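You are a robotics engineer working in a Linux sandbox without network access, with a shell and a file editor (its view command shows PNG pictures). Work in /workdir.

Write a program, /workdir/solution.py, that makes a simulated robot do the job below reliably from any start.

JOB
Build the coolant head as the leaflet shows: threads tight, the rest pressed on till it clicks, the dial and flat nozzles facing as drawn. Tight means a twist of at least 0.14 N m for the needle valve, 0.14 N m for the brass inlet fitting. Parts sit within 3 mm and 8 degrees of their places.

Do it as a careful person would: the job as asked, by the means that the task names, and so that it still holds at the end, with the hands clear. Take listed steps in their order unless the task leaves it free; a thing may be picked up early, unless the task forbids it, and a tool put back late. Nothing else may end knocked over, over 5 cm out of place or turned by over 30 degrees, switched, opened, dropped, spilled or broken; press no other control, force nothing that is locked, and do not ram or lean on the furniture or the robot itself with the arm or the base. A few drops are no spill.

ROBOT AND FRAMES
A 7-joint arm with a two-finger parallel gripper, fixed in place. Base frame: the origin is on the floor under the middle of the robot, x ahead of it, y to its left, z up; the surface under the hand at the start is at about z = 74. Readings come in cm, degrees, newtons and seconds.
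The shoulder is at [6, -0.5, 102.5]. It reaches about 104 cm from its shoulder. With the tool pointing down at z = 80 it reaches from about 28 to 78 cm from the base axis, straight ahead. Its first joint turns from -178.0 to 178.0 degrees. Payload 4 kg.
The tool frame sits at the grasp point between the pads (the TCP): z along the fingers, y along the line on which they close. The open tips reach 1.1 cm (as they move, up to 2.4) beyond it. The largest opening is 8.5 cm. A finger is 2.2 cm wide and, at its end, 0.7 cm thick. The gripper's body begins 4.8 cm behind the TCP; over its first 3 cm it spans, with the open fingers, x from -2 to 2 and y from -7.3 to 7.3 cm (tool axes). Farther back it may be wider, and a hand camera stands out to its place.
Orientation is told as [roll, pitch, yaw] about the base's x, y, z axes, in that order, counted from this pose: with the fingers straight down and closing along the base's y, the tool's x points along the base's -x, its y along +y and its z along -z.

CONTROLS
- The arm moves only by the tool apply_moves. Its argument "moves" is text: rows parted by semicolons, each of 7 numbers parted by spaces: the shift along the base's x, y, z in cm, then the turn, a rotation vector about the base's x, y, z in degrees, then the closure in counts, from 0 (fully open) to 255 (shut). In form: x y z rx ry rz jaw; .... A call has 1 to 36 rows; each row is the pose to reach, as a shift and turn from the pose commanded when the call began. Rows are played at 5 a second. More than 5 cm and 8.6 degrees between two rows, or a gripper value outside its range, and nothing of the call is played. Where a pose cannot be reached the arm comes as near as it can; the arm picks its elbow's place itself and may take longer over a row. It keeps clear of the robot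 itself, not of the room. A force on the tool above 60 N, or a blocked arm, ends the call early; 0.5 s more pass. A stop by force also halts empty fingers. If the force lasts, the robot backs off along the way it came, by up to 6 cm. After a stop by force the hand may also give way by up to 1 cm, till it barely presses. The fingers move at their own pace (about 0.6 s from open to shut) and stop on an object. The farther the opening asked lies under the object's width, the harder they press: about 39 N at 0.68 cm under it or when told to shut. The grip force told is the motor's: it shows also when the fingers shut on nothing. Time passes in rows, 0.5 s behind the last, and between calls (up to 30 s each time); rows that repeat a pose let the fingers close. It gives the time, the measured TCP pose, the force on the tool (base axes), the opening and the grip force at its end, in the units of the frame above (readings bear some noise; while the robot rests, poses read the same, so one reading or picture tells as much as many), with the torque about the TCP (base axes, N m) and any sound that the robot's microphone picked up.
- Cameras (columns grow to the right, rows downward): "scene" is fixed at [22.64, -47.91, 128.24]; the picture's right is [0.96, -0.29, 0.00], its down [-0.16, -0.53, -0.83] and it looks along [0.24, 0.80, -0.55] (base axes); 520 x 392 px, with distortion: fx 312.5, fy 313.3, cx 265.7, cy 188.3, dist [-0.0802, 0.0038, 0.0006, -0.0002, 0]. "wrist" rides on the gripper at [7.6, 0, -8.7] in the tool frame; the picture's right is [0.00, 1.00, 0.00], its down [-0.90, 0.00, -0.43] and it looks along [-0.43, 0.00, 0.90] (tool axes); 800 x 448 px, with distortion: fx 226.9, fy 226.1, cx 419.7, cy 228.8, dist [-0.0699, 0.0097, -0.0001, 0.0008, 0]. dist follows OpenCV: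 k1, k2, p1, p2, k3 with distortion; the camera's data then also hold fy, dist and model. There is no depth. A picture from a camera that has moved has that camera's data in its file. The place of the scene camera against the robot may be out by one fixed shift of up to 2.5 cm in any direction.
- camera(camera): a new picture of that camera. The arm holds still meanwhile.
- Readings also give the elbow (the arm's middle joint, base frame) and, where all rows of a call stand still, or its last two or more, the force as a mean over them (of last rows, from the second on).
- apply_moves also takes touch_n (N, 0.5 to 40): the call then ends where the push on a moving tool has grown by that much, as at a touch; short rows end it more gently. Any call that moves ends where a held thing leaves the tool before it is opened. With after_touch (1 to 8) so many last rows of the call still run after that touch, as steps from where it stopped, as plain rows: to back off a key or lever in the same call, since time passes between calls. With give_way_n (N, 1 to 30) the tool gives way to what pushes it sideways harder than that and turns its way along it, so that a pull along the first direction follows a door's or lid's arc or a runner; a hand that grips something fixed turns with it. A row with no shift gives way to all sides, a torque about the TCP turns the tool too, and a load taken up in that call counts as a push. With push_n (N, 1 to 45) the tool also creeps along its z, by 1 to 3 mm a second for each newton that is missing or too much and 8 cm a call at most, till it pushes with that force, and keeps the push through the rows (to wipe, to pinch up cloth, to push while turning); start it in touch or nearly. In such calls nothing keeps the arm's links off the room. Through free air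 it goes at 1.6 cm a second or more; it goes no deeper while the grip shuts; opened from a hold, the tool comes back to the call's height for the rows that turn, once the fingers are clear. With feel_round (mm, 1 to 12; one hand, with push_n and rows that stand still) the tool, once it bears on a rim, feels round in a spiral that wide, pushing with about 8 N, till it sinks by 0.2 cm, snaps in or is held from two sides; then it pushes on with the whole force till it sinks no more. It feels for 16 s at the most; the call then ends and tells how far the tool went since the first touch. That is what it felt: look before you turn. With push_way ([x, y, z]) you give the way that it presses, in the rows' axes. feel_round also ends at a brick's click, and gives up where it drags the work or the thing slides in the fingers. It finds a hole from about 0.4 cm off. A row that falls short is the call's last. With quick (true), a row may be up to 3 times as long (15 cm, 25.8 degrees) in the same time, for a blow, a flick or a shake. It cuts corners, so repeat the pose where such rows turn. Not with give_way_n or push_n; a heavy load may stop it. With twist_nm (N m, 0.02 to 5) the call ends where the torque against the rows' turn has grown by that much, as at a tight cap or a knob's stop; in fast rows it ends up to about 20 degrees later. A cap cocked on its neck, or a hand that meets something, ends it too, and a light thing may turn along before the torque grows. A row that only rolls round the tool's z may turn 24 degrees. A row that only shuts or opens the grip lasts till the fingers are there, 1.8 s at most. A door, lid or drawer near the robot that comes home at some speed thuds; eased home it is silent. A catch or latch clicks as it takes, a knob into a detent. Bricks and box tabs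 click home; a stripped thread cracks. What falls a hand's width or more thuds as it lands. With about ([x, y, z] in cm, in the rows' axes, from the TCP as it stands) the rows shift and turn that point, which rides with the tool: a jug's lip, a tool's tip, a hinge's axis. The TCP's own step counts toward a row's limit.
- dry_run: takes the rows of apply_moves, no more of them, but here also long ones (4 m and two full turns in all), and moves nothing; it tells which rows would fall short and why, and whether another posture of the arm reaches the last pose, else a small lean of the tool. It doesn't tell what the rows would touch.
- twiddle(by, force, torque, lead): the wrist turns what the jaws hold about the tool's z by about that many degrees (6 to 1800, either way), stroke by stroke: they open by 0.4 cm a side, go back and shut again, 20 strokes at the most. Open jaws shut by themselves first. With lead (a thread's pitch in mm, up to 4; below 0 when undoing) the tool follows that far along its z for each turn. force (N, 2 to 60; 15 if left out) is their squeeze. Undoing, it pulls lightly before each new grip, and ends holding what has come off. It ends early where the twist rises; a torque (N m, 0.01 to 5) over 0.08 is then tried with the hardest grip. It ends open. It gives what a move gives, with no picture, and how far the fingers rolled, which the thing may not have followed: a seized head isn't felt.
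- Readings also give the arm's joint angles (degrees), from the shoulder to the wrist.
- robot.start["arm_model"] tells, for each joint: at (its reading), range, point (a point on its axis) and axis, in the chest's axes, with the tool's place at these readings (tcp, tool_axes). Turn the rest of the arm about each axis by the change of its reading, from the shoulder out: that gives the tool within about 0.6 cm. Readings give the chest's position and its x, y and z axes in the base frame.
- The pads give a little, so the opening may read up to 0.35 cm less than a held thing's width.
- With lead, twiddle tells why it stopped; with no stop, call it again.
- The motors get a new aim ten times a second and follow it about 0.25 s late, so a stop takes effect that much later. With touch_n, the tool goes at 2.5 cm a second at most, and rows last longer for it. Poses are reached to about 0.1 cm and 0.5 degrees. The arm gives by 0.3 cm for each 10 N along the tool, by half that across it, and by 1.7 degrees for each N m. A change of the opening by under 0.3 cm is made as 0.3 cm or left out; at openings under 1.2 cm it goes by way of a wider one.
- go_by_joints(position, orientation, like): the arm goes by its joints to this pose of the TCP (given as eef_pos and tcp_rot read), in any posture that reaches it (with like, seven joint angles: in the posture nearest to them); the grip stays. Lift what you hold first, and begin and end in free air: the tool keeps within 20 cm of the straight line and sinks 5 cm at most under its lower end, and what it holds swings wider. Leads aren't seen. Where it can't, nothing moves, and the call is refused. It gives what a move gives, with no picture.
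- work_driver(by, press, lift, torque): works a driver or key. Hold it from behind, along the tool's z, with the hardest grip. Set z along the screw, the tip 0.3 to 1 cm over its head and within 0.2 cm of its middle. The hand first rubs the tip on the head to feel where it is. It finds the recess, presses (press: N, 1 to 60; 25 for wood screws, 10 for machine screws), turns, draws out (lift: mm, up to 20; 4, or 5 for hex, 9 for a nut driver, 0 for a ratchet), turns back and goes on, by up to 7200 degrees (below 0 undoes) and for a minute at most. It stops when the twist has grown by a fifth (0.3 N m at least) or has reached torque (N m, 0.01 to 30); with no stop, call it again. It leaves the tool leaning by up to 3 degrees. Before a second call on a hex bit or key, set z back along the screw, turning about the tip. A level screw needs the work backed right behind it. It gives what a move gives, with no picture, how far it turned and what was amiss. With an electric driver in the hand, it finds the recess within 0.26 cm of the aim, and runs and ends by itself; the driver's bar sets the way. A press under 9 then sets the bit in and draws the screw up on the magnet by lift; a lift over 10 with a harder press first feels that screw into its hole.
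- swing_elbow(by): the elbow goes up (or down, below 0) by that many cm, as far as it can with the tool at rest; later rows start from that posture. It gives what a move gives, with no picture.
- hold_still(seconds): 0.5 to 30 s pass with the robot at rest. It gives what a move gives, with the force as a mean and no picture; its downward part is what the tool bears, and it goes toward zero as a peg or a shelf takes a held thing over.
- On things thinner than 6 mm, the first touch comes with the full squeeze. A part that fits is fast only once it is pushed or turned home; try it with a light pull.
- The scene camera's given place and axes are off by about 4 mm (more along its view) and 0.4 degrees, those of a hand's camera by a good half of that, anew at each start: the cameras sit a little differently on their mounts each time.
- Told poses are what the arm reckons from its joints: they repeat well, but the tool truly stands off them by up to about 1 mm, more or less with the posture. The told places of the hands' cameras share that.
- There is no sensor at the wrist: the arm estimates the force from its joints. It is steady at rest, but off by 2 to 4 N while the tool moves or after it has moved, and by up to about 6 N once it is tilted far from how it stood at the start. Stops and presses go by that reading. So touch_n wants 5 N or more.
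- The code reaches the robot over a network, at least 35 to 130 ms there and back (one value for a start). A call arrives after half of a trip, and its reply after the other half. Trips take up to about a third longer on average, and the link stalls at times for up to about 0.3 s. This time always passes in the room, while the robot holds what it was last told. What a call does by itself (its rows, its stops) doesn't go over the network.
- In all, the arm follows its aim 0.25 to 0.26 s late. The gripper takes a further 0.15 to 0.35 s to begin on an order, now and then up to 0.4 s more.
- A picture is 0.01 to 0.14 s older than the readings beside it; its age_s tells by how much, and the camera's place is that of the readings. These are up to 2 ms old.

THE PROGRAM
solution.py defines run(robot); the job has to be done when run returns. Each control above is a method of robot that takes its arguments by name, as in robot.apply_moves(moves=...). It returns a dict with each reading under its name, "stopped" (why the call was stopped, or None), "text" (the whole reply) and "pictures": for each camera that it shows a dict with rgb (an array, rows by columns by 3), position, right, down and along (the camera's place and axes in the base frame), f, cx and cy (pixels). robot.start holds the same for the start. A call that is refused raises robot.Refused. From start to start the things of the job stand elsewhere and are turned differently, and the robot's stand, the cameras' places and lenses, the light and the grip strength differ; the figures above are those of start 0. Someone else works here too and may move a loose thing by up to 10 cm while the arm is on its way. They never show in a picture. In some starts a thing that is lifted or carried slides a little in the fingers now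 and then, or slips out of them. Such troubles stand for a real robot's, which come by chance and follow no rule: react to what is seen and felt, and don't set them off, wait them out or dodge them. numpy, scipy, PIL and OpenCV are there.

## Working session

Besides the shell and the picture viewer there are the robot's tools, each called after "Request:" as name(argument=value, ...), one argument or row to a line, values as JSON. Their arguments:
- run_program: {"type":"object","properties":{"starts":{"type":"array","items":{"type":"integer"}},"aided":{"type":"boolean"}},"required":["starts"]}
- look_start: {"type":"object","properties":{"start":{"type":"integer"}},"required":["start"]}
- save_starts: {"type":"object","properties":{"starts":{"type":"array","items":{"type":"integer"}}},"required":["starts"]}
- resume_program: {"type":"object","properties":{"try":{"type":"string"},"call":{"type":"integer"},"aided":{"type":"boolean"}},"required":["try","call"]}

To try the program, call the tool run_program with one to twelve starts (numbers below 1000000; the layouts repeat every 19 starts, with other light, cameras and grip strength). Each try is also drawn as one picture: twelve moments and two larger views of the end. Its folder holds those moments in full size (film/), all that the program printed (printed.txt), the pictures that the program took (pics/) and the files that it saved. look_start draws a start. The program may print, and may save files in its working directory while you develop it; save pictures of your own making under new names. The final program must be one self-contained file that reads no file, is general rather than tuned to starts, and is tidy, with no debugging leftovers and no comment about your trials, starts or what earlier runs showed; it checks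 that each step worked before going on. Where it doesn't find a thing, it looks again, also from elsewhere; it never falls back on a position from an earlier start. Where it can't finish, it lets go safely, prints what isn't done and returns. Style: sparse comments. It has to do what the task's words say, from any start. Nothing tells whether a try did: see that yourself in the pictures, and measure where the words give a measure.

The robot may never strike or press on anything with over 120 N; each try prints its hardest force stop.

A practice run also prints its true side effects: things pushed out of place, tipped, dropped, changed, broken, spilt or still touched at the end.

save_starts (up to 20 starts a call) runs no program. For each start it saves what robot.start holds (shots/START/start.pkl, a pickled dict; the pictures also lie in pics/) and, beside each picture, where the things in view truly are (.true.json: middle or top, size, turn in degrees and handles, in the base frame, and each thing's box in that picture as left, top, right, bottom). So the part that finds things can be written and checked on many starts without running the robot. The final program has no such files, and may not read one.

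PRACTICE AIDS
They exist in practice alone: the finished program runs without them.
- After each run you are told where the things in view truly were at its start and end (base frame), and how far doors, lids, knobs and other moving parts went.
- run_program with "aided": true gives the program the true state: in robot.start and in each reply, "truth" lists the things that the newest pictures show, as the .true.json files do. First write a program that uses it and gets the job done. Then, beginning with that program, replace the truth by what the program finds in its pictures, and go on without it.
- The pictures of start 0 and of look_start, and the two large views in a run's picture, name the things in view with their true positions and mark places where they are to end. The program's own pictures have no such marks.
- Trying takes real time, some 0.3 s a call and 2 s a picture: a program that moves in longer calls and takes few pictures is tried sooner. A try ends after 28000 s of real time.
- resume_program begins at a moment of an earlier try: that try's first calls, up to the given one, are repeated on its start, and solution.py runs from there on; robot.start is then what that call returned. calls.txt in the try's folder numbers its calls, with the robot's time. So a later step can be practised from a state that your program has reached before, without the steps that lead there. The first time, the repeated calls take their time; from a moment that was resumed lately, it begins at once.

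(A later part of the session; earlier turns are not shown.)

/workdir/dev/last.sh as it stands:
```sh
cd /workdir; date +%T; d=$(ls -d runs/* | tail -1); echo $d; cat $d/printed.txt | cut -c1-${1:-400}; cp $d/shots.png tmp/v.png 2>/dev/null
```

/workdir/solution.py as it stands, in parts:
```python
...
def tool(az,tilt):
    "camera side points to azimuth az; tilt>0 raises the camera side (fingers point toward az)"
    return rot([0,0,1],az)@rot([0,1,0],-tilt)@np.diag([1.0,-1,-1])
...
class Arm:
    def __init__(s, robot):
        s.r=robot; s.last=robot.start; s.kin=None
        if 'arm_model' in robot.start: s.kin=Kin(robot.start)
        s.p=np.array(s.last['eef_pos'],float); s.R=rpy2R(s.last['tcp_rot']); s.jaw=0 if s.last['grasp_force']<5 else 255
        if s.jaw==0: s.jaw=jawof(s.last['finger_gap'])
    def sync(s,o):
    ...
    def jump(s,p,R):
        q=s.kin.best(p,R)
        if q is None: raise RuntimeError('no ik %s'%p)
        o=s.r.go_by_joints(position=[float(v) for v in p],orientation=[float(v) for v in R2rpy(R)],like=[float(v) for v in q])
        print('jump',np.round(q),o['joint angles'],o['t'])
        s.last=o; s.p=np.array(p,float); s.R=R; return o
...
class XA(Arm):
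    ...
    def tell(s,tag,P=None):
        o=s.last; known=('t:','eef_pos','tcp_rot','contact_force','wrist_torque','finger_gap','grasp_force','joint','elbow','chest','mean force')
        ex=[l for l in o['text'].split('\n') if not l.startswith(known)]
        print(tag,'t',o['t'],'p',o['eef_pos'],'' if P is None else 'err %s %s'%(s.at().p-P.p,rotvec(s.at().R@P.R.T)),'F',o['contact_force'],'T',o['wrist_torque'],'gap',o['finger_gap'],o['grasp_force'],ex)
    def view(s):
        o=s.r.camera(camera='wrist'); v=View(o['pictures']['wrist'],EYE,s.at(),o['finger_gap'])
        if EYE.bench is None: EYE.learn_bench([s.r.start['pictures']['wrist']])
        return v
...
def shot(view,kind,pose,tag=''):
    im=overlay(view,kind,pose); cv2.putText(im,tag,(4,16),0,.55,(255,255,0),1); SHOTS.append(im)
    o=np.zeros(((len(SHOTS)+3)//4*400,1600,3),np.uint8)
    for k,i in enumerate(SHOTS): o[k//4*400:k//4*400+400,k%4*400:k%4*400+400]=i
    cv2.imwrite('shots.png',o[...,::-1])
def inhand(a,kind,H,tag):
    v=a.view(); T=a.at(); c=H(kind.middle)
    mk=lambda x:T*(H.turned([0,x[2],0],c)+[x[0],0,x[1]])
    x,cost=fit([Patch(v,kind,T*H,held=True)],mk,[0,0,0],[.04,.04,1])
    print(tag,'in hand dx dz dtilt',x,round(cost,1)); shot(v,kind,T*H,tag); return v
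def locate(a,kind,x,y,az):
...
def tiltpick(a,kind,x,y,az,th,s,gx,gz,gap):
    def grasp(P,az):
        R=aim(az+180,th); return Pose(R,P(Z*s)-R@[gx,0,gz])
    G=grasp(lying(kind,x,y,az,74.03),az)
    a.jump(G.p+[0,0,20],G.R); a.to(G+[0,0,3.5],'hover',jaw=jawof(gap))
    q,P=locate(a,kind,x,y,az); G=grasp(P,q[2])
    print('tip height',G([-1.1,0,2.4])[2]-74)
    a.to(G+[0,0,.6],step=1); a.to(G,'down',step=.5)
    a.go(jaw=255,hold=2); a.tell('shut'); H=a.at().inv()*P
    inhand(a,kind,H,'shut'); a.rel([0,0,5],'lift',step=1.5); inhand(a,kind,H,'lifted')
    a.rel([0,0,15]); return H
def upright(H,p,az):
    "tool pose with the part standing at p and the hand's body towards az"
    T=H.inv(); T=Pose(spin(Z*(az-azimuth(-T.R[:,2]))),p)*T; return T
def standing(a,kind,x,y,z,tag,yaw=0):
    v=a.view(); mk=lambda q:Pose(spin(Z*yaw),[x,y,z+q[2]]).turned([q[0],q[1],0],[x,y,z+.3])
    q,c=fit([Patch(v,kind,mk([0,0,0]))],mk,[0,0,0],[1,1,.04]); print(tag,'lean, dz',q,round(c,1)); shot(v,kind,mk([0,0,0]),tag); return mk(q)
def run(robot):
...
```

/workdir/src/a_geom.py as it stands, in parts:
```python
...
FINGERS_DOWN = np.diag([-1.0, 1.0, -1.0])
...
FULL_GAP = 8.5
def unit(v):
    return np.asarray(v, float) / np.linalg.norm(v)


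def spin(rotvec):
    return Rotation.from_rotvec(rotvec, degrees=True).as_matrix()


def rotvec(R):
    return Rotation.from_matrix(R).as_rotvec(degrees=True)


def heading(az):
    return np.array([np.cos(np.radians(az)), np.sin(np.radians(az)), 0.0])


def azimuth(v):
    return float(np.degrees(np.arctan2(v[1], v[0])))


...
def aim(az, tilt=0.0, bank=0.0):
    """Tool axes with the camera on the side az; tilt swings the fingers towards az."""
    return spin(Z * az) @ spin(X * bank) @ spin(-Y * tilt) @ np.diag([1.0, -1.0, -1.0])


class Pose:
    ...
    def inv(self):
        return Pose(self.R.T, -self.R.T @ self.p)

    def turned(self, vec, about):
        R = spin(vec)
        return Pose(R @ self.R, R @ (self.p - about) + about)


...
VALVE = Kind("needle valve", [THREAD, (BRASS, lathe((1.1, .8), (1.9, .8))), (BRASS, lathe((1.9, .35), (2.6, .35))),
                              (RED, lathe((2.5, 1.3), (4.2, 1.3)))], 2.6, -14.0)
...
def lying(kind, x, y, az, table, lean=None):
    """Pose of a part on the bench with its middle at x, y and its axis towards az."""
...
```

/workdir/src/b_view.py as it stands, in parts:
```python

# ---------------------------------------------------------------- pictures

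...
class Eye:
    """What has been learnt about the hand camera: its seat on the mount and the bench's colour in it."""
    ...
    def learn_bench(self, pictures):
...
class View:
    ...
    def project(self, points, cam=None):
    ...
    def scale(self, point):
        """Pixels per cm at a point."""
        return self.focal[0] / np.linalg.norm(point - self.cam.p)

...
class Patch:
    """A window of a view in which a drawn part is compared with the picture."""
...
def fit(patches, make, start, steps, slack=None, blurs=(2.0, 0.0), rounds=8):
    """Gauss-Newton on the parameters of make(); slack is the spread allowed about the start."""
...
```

```bash
cd /workdir/src; cat > c_arm.py <<'E'


# ---------------------------------------------------------------- the arm

class Trouble(Exception):
    """A step did not work out."""


def counts(gap):
    return int(round(np.interp(gap, [0, 1.8, 2.66, 4.22, FULL_GAP], [252, 200, 175, 130, 0])))


class Chain:
    """Kinematics from the robot's own description of its joints."""

    def __init__(self, start, tool):
        model = start["arm_model"]
        chest = Pose(np.array(start["chest axes"]).T, start["chest position"])
        self.home, self.limits, self.tool = np.radians(model["at"]), np.radians(model["range"]), tool
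        self.points = chest(model["point"])
        self.axes = np.array([unit(chest.R @ a) for a in model["axis"]])
        self.shoulder = np.r_[self.points[0, :2], self.points[1, 2]]
        joints = [self.shoulder, self.points[3], self.points[5], tool.p]
        self.upper, self.fore, self.palm = np.linalg.norm(np.diff(joints, axis=0), axis=1)

    def forward(self, q):
        R, t, points, axes = np.tile(np.eye(3), (len(q), 1, 1)), np.zeros((len(q), 3)), [], []
        for j in range(7):
            points.append(R @ self.points[j] + t)
            axes.append(R @ self.axes[j])
            R = R @ Rotation.from_rotvec(np.outer(q[:, j] - self.home[j], self.axes[j])).as_matrix()
            t = points[-1] - R @ self.points[j]
        return R @ self.tool.p + t, R @ self.tool.R, np.stack(points, 1), np.stack(axes, 1)

    def solve(self, pose, q):
        for _ in range(40):
            p, R, points, axes = self.forward(q)
            error = np.c_[(pose.p - p) / 30, Rotation.from_matrix(pose.R @ R.transpose(0, 2, 1)).as_rotvec()]
            Jt = np.concatenate([np.cross(axes, p[:, None] - points) / 30, axes], 2)
            dq = (Jt @ np.linalg.solve(Jt.transpose(0, 2, 1) @ Jt + 1e-3 * np.eye(6), error[..., None]))[..., 0]
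            dq *= np.minimum(1, 0.5 / (np.abs(dq).max(1, keepdims=True) + 1e-9))
            q = np.clip(q + dq, self.limits[:, 0] + .08, self.limits[:, 1] - .08)
        return q[np.linalg.norm(error, axis=1) < 0.005]

    def posture(self, poses):
        """Joint angles for the first pose, well inside their ranges, from which the others follow."""
        spread = np.random.default_rng(0).uniform(-1, 1, (150, 7)) * np.radians([40, 20, 50, 30, 160, 60, 170])
        q = np.radians([azimuth(poses[-1].p - self.shoulder), 35, 0, 85, 0, 60, 0]) + spread
        for pose in poses[::-1]:
            q = self.solve(pose, q)
            if not len(q):
                return None
        used = (q - self.limits.mean(1)) / (np.ptp(self.limits, axis=1) / 2)
        return np.degrees(q[np.argmin((used ** 6).sum(1) + .3 * q[:, 2] ** 2 + .1 * q[:, 4] ** 2 + .3 * (q[:, 5] < .3))])

    def elbows(self, pose):
        """Where the elbow may be, and the wrist; no elbows if the wrist is out of reach."""
        wrist = pose.p - self.palm * pose.R[:, 2]
        span = np.linalg.norm(wrist - self.shoulder)
        if not 20 < span < self.upper + self.fore - 0.4:
            return np.zeros((0, 3)), wrist
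        n = (wrist - self.shoulder) / span
        along = (self.upper ** 2 - self.fore ** 2 + span ** 2) / (2 * span)
        up = unit(Z - n * n[2])
        swing = np.radians([[0], [-25], [25], [-50], [50]])
        side = np.array([up[1] * n[2] - up[2] * n[1], up[2] * n[0] - up[0] * n[2], up[0] * n[1] - up[1] * n[0]])
        return self.shoulder + along * n + np.sqrt(self.upper ** 2 - along ** 2) * (np.cos(swing) * up + np.sin(swing) * side), wrist

    def ease(self, pose):
        """Roughly how many degrees the tightest joint has left at a pose."""
        elbows, wrist = self.elbows(pose)
        if not len(elbows):
            return -99.0
        fore = (wrist - elbows) / self.fore
        bend = np.degrees(np.arccos(np.clip(fore[0] @ (elbows[0] - self.shoulder) / self.upper, -1, 1)))
        flex = np.degrees(np.arccos(np.clip(fore @ pose.R[:, 2], -1, 1)))
        limits = np.degrees(self.limits[:, 1])
        return float(min(limits[5] - flex.min(), limits[3] - bend - 3, (bend - 12) * 1.2,
                         (limits[6] - 8 - abs(self.polar(pose)[5])) / 1.5))

    def polar(self, pose):
        """Distance and bearing from the shoulder, height, the tool's lean (two) and its twist."""
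        out = pose.p - self.shoulder
        bearing = azimuth(out)
        R = spin(-Z * bearing) @ pose.R
        lean = np.array([R[1, 2], -R[0, 2], 0.0])
        lean *= np.degrees(np.arccos(np.clip(-R[2, 2], -1, 1))) / max(np.linalg.norm(lean), 1e-9)
        return np.array([np.hypot(*out[:2]), bearing, pose.p[2], lean[0], lean[1], azimuth(spin(-lean) @ R[:, 0])])

    def from_polar(self, c):
        p = self.shoulder * [1, 1, 0] + c[0] * heading(c[1]) + c[2] * Z
        return Pose(spin(Z * c[1]) @ spin([c[3], c[4], 0]) @ aim(c[5]), p)


def between(a, b, step, turn):
    """Poses along the straight way from a to b, without a."""
    vec = rotvec(b.R @ a.R.T)
    n = int(max(1, np.ceil(np.linalg.norm(b.p - a.p) / step), np.ceil(np.linalg.norm(vec) / turn)))
    return [Pose(spin(vec * k / n) @ a.R, a.p + (b.p - a.p) * k / n) for k in range(1, n + 1)]


class Arm:
    def __init__(self, robot):
        self.robot, self.eye = robot, Eye()
        self.note(robot.start)
        self.jaw = counts(self.gap)
        self.chain = Chain(robot.start, self.pose)

    def note(self, reply):
        self.reply = reply
        R = Rotation.from_euler("xyz", reply["tcp_rot"], degrees=True).as_matrix() @ FINGERS_DOWN
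        self.pose, self.gap = Pose(R, reply["eef_pos"]), reply["finger_gap"]
        self.force = np.array(reply.get("mean force", reply["contact_force"]), float)
        return reply

    def heard(self, word):
        return word in self.reply["text"].lower()

    def text(self, poses):
        rows = [np.r_[pose.p - self.pose.p, rotvec(pose.R @ self.pose.R.T)] for pose in poses]
        return "; ".join(" ".join(f"{v:.3f}" for v in row) + f" {self.jaw}" for row in rows)

    def play(self, poses, **options):
        return self.note(self.robot.apply_moves(moves=self.text(poses), **options))

    def near(self, pose, shift=0.5, turn=2.5):
        return np.linalg.norm(pose.p - self.pose.p) < shift and np.linalg.norm(rotvec(pose.R @ self.pose.R.T)) < turn

    def follow(self, way, step=3.5, turn=6.0, **options):
        """Moves through the poses; False if the arm stopped or fell short."""
        rows = [row for a, b in zip([self.pose] + way, way) for row in between(a, b, step, turn)]
        while rows:
            n = 1
            while n < min(36, len(rows)) and np.linalg.norm(rotvec(rows[n].R @ self.pose.R.T)) < 130:
                n += 1
            if self.play(rows[:n], **options)["stopped"] or not self.near(rows[n - 1], 0.9, 2.5):
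                return False
            rows = rows[n:]
        return True

    def settle(self, pose, within=0.035):
        for _ in range(3):
            if self.near(pose, within, 0.3) or not self.near(pose, 1.5, 6):
                break
            self.play([pose])
        return self.near(pose, 0.25, 1.2)

    def can(self, way):
        return not self.robot.dry_run(moves=self.text(way)).get("would fall short")

    def jump(self, pose, then=()):
        like = self.chain.posture([pose, *then])
        if like is None:
            return False
        angles = Rotation.from_matrix(pose.R @ FINGERS_DOWN).as_euler("xyz", degrees=True)
        try:
            self.note(self.robot.go_by_joints(position=pose.p.tolist(), orientation=angles.tolist(), like=like.tolist()))
        except self.robot.Refused:
            return False
        return self.near(pose)

    def fingers(self, gap):
        self.jaw = counts(gap) if gap > 0 else 255
        self.note(self.robot.apply_moves(moves="; ".join([f"0 0 0 0 0 0 {self.jaw}"] * 3)))

    def look(self):
        reply = self.note(self.robot.camera(camera="wrist"))
        return View(reply["pictures"]["wrist"], self.eye, self.pose, self.gap)
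E
cd ..; cat > dev/xp.py <<'E'

np.set_printoptions(precision=2,suppress=True,linewidth=170)
class XA(Arm):
    def __init__(s,robot):
        super().__init__(robot)
        s.eye.shift=np.array([-.024,-.125,-.472]); s.eye.turn=-np.array([-.067,.189,-.188]); s.eye.bench=np.array([.2,.22,112.]); s.eye.learn_bench([robot.start['pictures']['wrist']])
    def go(s,P,z,tag=None):
        a,b=s.chain.polar(s.pose),s.chain.polar(P); a2=a.copy(); b2=b.copy(); a2[2]=max(z,a[2]); b2[2]=max(z,b[2])
        way=[s.chain.from_polar(a2+(b2-a2)*k/8) for k in range(9)]+[P]
        ok=s.follow(way)
        if not ok:
            s.tell('fell short'); print('jump',s.jump(s.chain.from_polar(b2),[P])); s.follow([P])
        s.tell(tag or 'go',P); print('   q',s.reply['joint angles'],'ease',round(s.chain.ease(P)))
    def to(s,P,tag=None,**kw):
        s.follow([P],**kw)
        if tag: s.tell(tag,P)
    def rel(s,d,tag=None,**kw):
        s.follow([s.pose+d],**kw)
        if tag: s.tell(tag)
    def tell(s,tag,P=None):
        o=s.reply; known=('t:','eef_pos','tcp_rot','contact_force','wrist_torque','finger_gap','grasp_force','joint','elbow','chest','mean force')
        ex=[l for l in o['text'].split('\n') if not l.startswith(known)]
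        print(tag,'t',o['t'],'p',o['eef_pos'],'' if P is None else 'err %s %s'%(s.pose.p-P.p,rotvec(s.pose.R@P.R.T)),'F',s.force,'T',o['wrist_torque'],'gap',o['finger_gap'],o['grasp_force'],ex or '',o['stopped'] or '')
def overlay(view,kind,pose,size=320,pad=1.5):
    uv=view.project(pose(kind.points)); c=(uv.min(0)+uv.max(0))/2; h=(uv.max(0)-uv.min(0)).max()/2+pad*view.scale(pose.p); k=size/2/h
    im=cv2.warpAffine(view.rgb,np.array([[k,0,size/2-k*c[0]],[0,k,size/2-k*c[1]]]),(size,size),flags=cv2.INTER_CUBIC)
    for _,v in kind.pieces:
        cv2.polylines(im,[cv2.convexHull(np.round(((view.project(pose(v))-c)*k+size/2)*16).astype(np.int32))],True,(0,255,0),1,cv2.LINE_AA,4)
    return im
SHOTS=[]
def shot(view,kind,pose,tag=''):
    im=overlay(view,kind,pose); cv2.putText(im,tag,(4,16),0,.55,(255,255,0),1); SHOTS.append(im)
    o=np.zeros(((len(SHOTS)+4)//5*320,1600,3),np.uint8)
    for k,i in enumerate(SHOTS): o[k//5*320:k//5*320+320,k%5*320:k%5*320+320]=i
    cv2.imwrite('shots.png',o[...,::-1])
def inhand(a,kind,H,tag):
    v=a.look(); T=a.pose; c=H(kind.middle)
    mk=lambda x:T*(H.turned([0,x[2],0],c)+[x[0],0,x[1]])
    x,cost=fit([Patch(v,kind,T*H,held=True)],mk,[0,0,0],[.04,.04,1])
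    print(tag,'in hand dx dz dtilt',x,round(cost,1)); shot(v,kind,T*H,tag); return v
def locate(a,kind,x,y,az):
    v=a.look(); mk=lambda q:lying(kind,*q,74.03)
    q,c=fit([Patch(v,kind,mk([x,y,az]))],mk,[x,y,az],[.04,.04,1]); print('located',kind.name,q,round(c,1)); shot(v,kind,mk(q),'lying'); return q,mk(q)
def tiltpick(a,kind,x,y,az,th,s,gx,gz,gap,z=95):
    def grasp(P,az):
        R=aim(az+180,th); return Pose(R,P(Z*s)-R@[gx,0,gz])
    G=grasp(lying(kind,x,y,az,74.03),az); a.jaw=counts(gap)
    a.go(G+[0,0,3.5],z,'hover')
    q,P=locate(a,kind,x,y,az); G=grasp(P,q[2])
    print('tip height',G([-1.1,0,2.4])[2]-74)
    a.to(G+[0,0,.6],step=1); a.to(G,'down',step=.5); a.settle(G); a.tell('settled',G)
    a.fingers(0); a.tell('shut'); H=a.pose.inv()*P
    inhand(a,kind,H,'shut'); a.rel([0,0,5],'lift',step=1.5)
    return H
def upright(H,p,az):
    "tool pose with the part standing at p and the hand's body towards az"
    T=H.inv(); T=Pose(spin(Z*(az-azimuth(-T.R[:,2]))),p)*T; return T
def standing(a,kind,x,y,z,tag,yaw=0):
    v=a.look(); mk=lambda q:Pose(spin(Z*yaw),[x,y,z+q[2]]).turned([q[0],q[1],0],[x,y,z+.3])
    q,c=fit([Patch(v,kind,mk([0,0,0]))],mk,[0,0,0],[1,1,.04]); print(tag,'lean, dz',q,round(c,1)); shot(v,kind,mk([0,0,0]),tag); return mk(q)
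def seat(a,kind,H,port,az,z,depth=1.8,touch=6):
    T=upright(H,port,az); a.go(T+[0,0,2.5],z,'over'); a.to(T+[0,0,.3],'near',step=1); a.settle(T+[0,0,.3]); a.tell('settled',T+[0,0,.3]); inhand(a,kind,H,'near')
    a.rel([0,0,-depth],'touch',step=.15,touch_n=touch); print('depth',round(port[2]-(a.pose*H).p[2],2)); inhand(a,kind,H,'touched')
E
cat > dev/e5.py <<'E'
def run(robot):
    a=XA(robot)
    H=tiltpick(a,VALVE,46.4,34.4,0,33,3.35,-.2,1.55,4.0,z=97)
    port=np.array([54.24,28.11,77.5])
    seat(a,VALVE,H,port,135,88)
    a.fingers(3.6); a.tell('open'); standing(a,VALVE,*port[:2],77.2,'released')
    a.rel(-a.pose.R[:,2]*4,step=1); standing(a,VALVE,*port[:2],77.2,'back')
    R=aim(20); a.go(Pose(R,port+[0,0,7.5]),88,'above'); P=standing(a,VALVE,*port[:2],77.2,'above')
    G=Pose(R,np.r_[port[:2],P(Z*2.3)[2]+2.4]); a.to(G,'around',step=1); a.settle(G); standing(a,VALVE,*port[:2],77.2,'around')
    for k in range(3):
        a.note(robot.twiddle(by=720,force=15,torque=0.2,lead=1.5)); a.tell('twiddle'); standing(a,VALVE,*port[:2],76.4,'turned')
E
cat > dev/mk.sh <<'E'
cd /workdir; cat src/a_geom.py src/b_view.py src/c_arm.py dev/xp.py dev/$1.py > solution.py; python3 -m py_compile solution.py; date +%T
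E
sh dev/mk.sh e5
```

```text
16:40:34
```

Request:
run_program(
  starts=[0],
)

```text
start 0: the program crashed; ended at 17 s after 4 calls; force stops 0; side effects: none; picture: runs/008_start0/film.png
truly, at the start (base frame, cm): needle valve middle [46.4, 34.4, 75.1], turned -153.0 degrees; needle valve middle [49.1, 22.6, 75.1], turned -143.0 degrees; needle valve middle [67.4, 28.3, 75.1], turned -86.0 degrees; needle valve middle [67.1, 20.2, 75.1], turned 118.0 degrees; brass inlet fitting middle [69.7, 36.9, 75.2], turned -151.0 degrees; black stopper middle [65.8, 13.6, 75.0], turned 24.0 degrees; pressure gauge middle [43.0, 16.0, 75.1], turned 87.0 degrees; stub coolant hose middle [53.4, -13.3, 75.0], turned -111.0 degrees; short coolant hose middle [68.3, -1.6, 79.6], turned -90.0 degrees; medium coolant hose middle [68.4, -16.0, 81.1], turned -90.0 degrees; long coolant hose middle [68.4, -6.4, 82.5], turned -90.0 degrees; needle nozzle middle [62.0, -25.1, 74.7], turned 77.0 degrees; round nozzle middle [45.1, 1.6, 74.9], turned -97.0 degrees; flat nozzle middle [42.3, -8.6, 74.8], turned -61.0 degrees; fan nozzle middle [68.9, -23.3, 74.8], turned -7.0 degrees; hose block middle [68.4, -6.4, 75.2], turned -90.0 degrees
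truly, at the end (base frame, cm): needle valve middle [46.4, 34.4, 75.1], turned -153.0 degrees; needle valve middle [49.1, 22.6, 75.1], turned -143.0 degrees; needle valve middle [67.4, 28.3, 75.1], turned -86.0 degrees; needle valve middle [67.1, 20.2, 75.1], turned 118.0 degrees; brass inlet fitting middle [69.7, 36.9, 75.2], turned -151.0 degrees; black stopper middle [65.8, 13.6, 75.0], turned 24.0 degrees; pressure gauge middle [43.0, 16.0, 75.1], turned 87.0 degrees; stub coolant hose middle [53.4, -13.3, 75.0], turned -111.0 degrees; short coolant hose middle [68.3, -1.6, 79.6], turned -90.0 degrees; medium coolant hose middle [68.4, -16.0, 81.1], turned -90.0 degrees; long coolant hose middle [68.4, -6.4, 82.5], turned -90.0 degrees; needle nozzle middle [62.0, -25.1, 74.7], turned 77.0 degrees; round nozzle middle [45.1, 1.6, 74.9], turned -97.0 degrees; flat nozzle middle [42.3, -8.6, 74.8], turned -61.0 degrees; fan nozzle middle [68.9, -23.3, 74.8], turned -7.0 degrees; valve block middle [61.0, 49.5, 75.2], turned -90.0 degrees
hover t 16.4 p [48.28, 34.35, 80.42] err [-0.01 -0.05  0.01] [-0.08  0.2   0.05] F [1.3 1.5 2.4] T [-0.13, 0.05, 0.53] gap 3.95 0.0  
   q [22.5, 71.1, -25.7, 41.9, 4.9, 96.9, 142.0] ease 17
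Traceback (most recent call last):
  File "solution.py", line 591, in run
    H=tiltpick(a,VALVE,46.4,34.4,0,33,3.35,-.2,1.55,4.0,z=97)
  File "solution.py", line 574, in tiltpick
    q,P=locate(a,kind,x,y,az); G=grasp(P,q[2])
        ~~~~~~^^^^^^^^^^^^^^^
  File "solution.py", line 567, in locate
    v=a.look(); mk=lambda q:lying(kind,*q,74.03)
  File "solution.py", line 524, in look
    reply = self.note(self.robot.camera(camera="wrist"))
  File "solution.py", line 468, in note
    R = Rotation.from_euler("xyz", reply["tcp_rot"], degrees=True).as_matrix() @ FINGERS_DOWN
                                   ~~~~~^^^^^^^^^^^
KeyError: 'tcp_rot'
```

```bash
cd /workdir; sh dev/last.sh
```

```text
16:41:15
runs/008_start0
hover t 16.4 p [48.28, 34.35, 80.42] err [-0.01 -0.05  0.01] [-0.08  0.2   0.05] F [1.3 1.5 2.4] T [-0.13, 0.05, 0.53] gap 3.95 0.0  
   q [22.5, 71.1, -25.7, 41.9, 4.9, 96.9, 142.0] ease 17
Traceback (most recent call last):
  File "solution.py", line 591, in run
    H=tiltpick(a,VALVE,46.4,34.4,0,33,3.35,-.2,1.55,4.0,z=97)
  File "solution.py", line 574, in tiltpick
    q,P=locate(a,kind,x,y,az); G=grasp(P,q[2])
        ~~~~~~^^^^^^^^^^^^^^^
  File "solution.py", line 567, in locate
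    v=a.look(); mk=lambda q:lying(kind,*q,74.03)
  File "solution.py", line 524, in look
    reply = self.note(self.robot.camera(camera="wrist"))
  File "solution.py", line 468, in note
    R = Rotation.from_euler("xyz", reply["tcp_rot"], degrees=True).as_matrix() @ FINGERS_DOWN
                                   ~~~~~^^^^^^^^^^^
KeyError: 'tcp_rot'
```

```bash
cd /workdir && ls -la . src dev && cat src/a_geom.py
```

```text
.:
total 68
drwxr-xr-x 10 agent agent  4096 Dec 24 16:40 .
drwxr-xr-x 22 root  root   4096 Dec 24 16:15 ..
drwxr-xr-x  2 agent agent  4096 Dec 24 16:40 __pycache__
drwxr-xr-x  2 agent agent  4096 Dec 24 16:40 dev
drwxr-xr-x  2 agent agent  4096 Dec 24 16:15 pics
drwxr-xr-x 17 agent agent  4096 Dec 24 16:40 runs
drwxr-xr-x 21 agent agent  4096 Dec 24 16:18 shots
-rw-r--r--  1 agent agent 28216 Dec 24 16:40 solution.py
drwxr-xr-x  2 agent agent  4096 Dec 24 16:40 src
drwxr-xr-x  3 agent agent  4096 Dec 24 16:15 start0
drwxr-xr-x  2 agent agent  4096 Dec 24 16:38 tmp

dev:
total 56
drwxr-xr-x  2 agent agent 4096 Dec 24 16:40 .
drwxr-xr-x 10 agent agent 4096 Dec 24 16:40 ..
-rw-r--r--  1 agent agent 4392 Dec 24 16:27 base.py
-rw-r--r--  1 agent agent 1676 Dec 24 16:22 cam.py
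-rw-r--r--  1 agent agent  363 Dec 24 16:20 e1.py
-rw-r--r--  1 agent agent 1235 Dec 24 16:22 e2.py
-rw-r--r--  1 agent agent 1173 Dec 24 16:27 e3.py
-rw-r--r--  1 agent agent  662 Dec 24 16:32 e4.py
-rw-r--r--  1 agent agent  698 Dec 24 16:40 e5.py
-rw-r--r--  1 agent agent  139 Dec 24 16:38 last.sh
-rw-r--r--  1 agent agent 1685 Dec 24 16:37 lib.py
-rw-r--r--  1 agent agent  137 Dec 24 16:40 mk.sh
-rw-r--r--  1 agent agent 4033 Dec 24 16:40 xp.py

src:
total 36
drwxr-xr-x  2 agent agent 4096 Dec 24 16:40 .
drwxr-xr-x 10 agent agent 4096 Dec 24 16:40 ..
-rw-r--r--  1 agent agent 6523 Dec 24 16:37 a_geom.py
-rw-r--r--  1 agent agent 8992 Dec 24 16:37 b_view.py
-rw-r--r--  1 agent agent 7970 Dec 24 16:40 c_arm.py
"""Builds the coolant head: valves, inlet, stopper and gauge, hoses, nozzles."""
import itertools

import cv2
import numpy as np
from scipy import ndimage
from scipy.optimize import least_squares
from scipy.spatial.transform import Rotation

# ---------------------------------------------------------------- geometry (cm, degrees)

X, Y, Z = np.eye(3)
FINGERS_DOWN = np.diag([-1.0, 1.0, -1.0])
LENS = np.array([7.6, 0.0, -8.7])
FULL_GAP = 8.5


def unit(v):
    return np.asarray(v, float) / np.linalg.norm(v)


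def spin(rotvec):
    return Rotation.from_rotvec(rotvec, degrees=True).as_matrix()


def rotvec(R):
    return Rotation.from_matrix(R).as_rotvec(degrees=True)


def heading(az):
    return np.array([np.cos(np.radians(az)), np.sin(np.radians(az)), 0.0])


def azimuth(v):
    return float(np.degrees(np.arctan2(v[1], v[0])))


def wrap(a):
    return (a + 180.0) % 360.0 - 180.0


def angle(a, b):
    return float(np.degrees(np.arccos(np.clip(unit(a) @ unit(b), -1, 1))))


def apart(a, b):
    return float(np.hypot(a[0] - b[0], a[1] - b[1]))


def aim(az, tilt=0.0, bank=0.0):
    """Tool axes with the camera on the side az; tilt swings the fingers towards az."""
    return spin(Z * az) @ spin(X * bank) @ spin(-Y * tilt) @ np.diag([1.0, -1.0, -1.0])


class Pose:
    def __init__(self, R, p):
        self.R, self.p = np.asarray(R, float), np.asarray(p, float)

    def __call__(self, points):
        return np.asarray(points, float) @ self.R.T + self.p

    def __mul__(self, other):
        return Pose(self.R @ other.R, self(other.p))

    def __add__(self, shift):
        return Pose(self.R, self.p + shift)

    def inv(self):
        return Pose(self.R.T, -self.R.T @ self.p)

    def turned(self, vec, about):
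        R = spin(vec)
        return Pose(R @ self.R, R @ (self.p - about) + about)


def ring(r, z, n=20):
    a = np.arange(n) * 2 * np.pi / n
    return np.c_[r * np.cos(a), r * np.sin(a), np.full(n, z)]


def lathe(*profile):
    return np.vstack([ring(r, z) for z, r in profile])


def box(xs, ys, zs):
    return np.array(list(itertools.product(xs, ys, zs)), float)


# ---------------------------------------------------------------- the kit

RED, BRASS, ORANGE, BLUE, DARK, PALE = range(6)


class Kind:
    """A part as convex pieces; z runs up its axis from the end that goes in, x is its wide way."""

    def __init__(self, name, pieces, width, lean=0.0, flat=False):
        self.name, self.pieces, self.width, self.lean, self.flat = name, pieces, width, lean, flat
        self.points = np.vstack([v for _, v in pieces])
        self.length = self.points[:, 2].max()
        self.middle = Z * self.length / 2
        self.colours = sorted({c for c, _ in pieces})


def hose(name, balls):
    pieces = [(ORANGE, lathe((0, .45), (.12, .55), (1.6, .55))), (ORANGE, lathe((1.6, 1.0), (3.0, 1.0)))]
    for z in 3.0 + 1.45 * np.arange(balls):
        pieces.append((BLUE, lathe((z, .75), (z + .3, 1.0), (z + .6, 1.0), (z + 1.0, .85), (z + 1.4, .55))))
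    top = 3.0 + 1.45 * balls
    pieces.append((BLUE, lathe((top - .1, .75), (top + .05, .75))))
    pieces.append((BLUE, lathe((top, .55), (top + .8, .55), (top + .9, .47))))
    return Kind(name, pieces, 2.05)


def nozzle(name, pieces, lean, flat=False):
    return Kind(name, [(ORANGE, lathe((0, 1.03), (1.3, 1.03)))] + pieces, 2.06, lean, flat)


def flare(half):
    return [(ORANGE, np.vstack([ring(1.0, 1.3), box((-half, half), (-.22, .22), (3.8,))]))]


THREAD = (BRASS, lathe((0, .42), (.12, .53), (1.1, .53)))
DIAL = lathe((-1.1, 2.1), (1.1, 2.1))[:, [0, 2, 1]] + 5.0 * Z
VALVE = Kind("needle valve", [THREAD, (BRASS, lathe((1.1, .8), (1.9, .8))), (BRASS, lathe((1.9, .35), (2.6, .35))),
                              (RED, lathe((2.5, 1.3), (4.2, 1.3)))], 2.6, -14.0)
INLET = Kind("inlet fitting", [THREAD, (BRASS, lathe((1.1, 1.3), (2.4, 1.3))),
                               (BRASS, lathe((2.4, .7), (5.05, .7), (5.2, .6)))], 2.6)
STOPPER = Kind("stopper", [(DARK, lathe((0, .45), (.12, .55), (1.6, .55))), (DARK, lathe((1.6, 1.0), (3.1, 1.0)))], 2.0)
GAUGE = Kind("pressure gauge", [(BRASS, lathe((0, .45), (.12, .55), (1.6, .55))), (BRASS, lathe((1.6, .76), (3.0, .76))),
                                (DARK, DIAL)], 4.2, flat=True)
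HOSES = [hose(f"{size} hose", balls) for size, balls in (("stub", 2), ("short", 4), ("medium", 6), ("long", 8))]
NEEDLE = nozzle("needle nozzle", [(ORANGE, lathe((1.3, 1.03), (2.2, .3))), (PALE, lathe((2.2, .14), (5.2, .14)))], 12.0)
ROUND = nozzle("round nozzle", [(ORANGE, lathe((1.3, 1.03), (3.3, .38)))], 16.0)
FLAT = nozzle("flat nozzle", flare(1.25), 16.0, True)
FAN = nozzle("fan nozzle", flare(2.4), 16.0, True)
NOZZLES = [NEEDLE, ROUND, FLAT, FAN]


def lying(kind, x, y, az, table, lean=None):
    """Pose of a part on the bench with its middle at x, y and its axis towards az."""
    lean = kind.lean if lean is None else lean
    R = spin(Z * az) @ spin(Y * lean) @ np.array([[0.0, 0, 1], [1, 0, 0], [0, 1, 0]])
    p = np.array([x, y, 0.0]) - R @ kind.middle
    p[2] = table - (kind.points @ R[2]).min()
    return Pose(R, p)


def tip_reach(gap):
    return float(np.sqrt(5.75 ** 2 - (gap / 2 - 0.55) ** 2) - 3.3)


def hand_pieces(gap):
    """The gripper as convex pieces in the tool frame, pads first."""
    h, t = gap / 2, tip_reach(gap)
    knuckle = 6.25 + 0.12 * gap
    finger = [box((-1.1, 1.1), (h, h + .72), (t - 3.75, t)),
              np.vstack([box((-.8, .8), (h + .5, h + 1.15), (t - 1.0,)), box((-1.0, 1.0), (h + .3, h + 1.3), (t - 3.9,))]),
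              np.vstack([box((-1.4, 1.4), (h + .2, h + 3.1), (t - 5.6, t - 4.6)), box((-1.2, 1.2), (h + .3, h + 1.3), (t - 3.6,))]),
              np.vstack([box((-1.4, 1.4), (h + 2.0, h + 3.1), (t - 5.0,)), box((-1.5, 1.5), (knuckle - 2, knuckle), (-8.6, -6.5))]),
              np.vstack([box((-2.0, 2.0), (h + .2, h + 1.3), (t - 4.0,)), box((-2.0, 2.0), (.7, 2.0), (-7.7,))])]
    pieces = [v * [1, side, 1] for v in finger for side in (1, -1)]
    pieces.append(np.vstack([box((-1.8, 1.8), (-2.0, 2.0), (-6.0,)), box((-2.0, 2.0), (-4.0, 4.0), (-9.0,))]))
    pieces.append(lathe((-9.0, 3.0), (-10.0, 3.8), (-21.0, 3.8)))
    pieces.append(box((-5.4, -3.0), (-1.6, 1.6), (-11.5, -7.7)))
    pieces.append(np.array([[x, y, z] for x, z in ((8.8, -8.1), (6.4, -9.1), (9.8, -10.4), (7.5, -11.5), (3.5, -12.5))
                            for y in (-1.3, 1.3)]))
    pieces.append(box((3.0, 8.3), (-4.6, 4.6), (-16.8, -13.6)))
    pieces.append(lathe((-21.0, 4.0), (-35.0, 4.8)))
    return pieces
```

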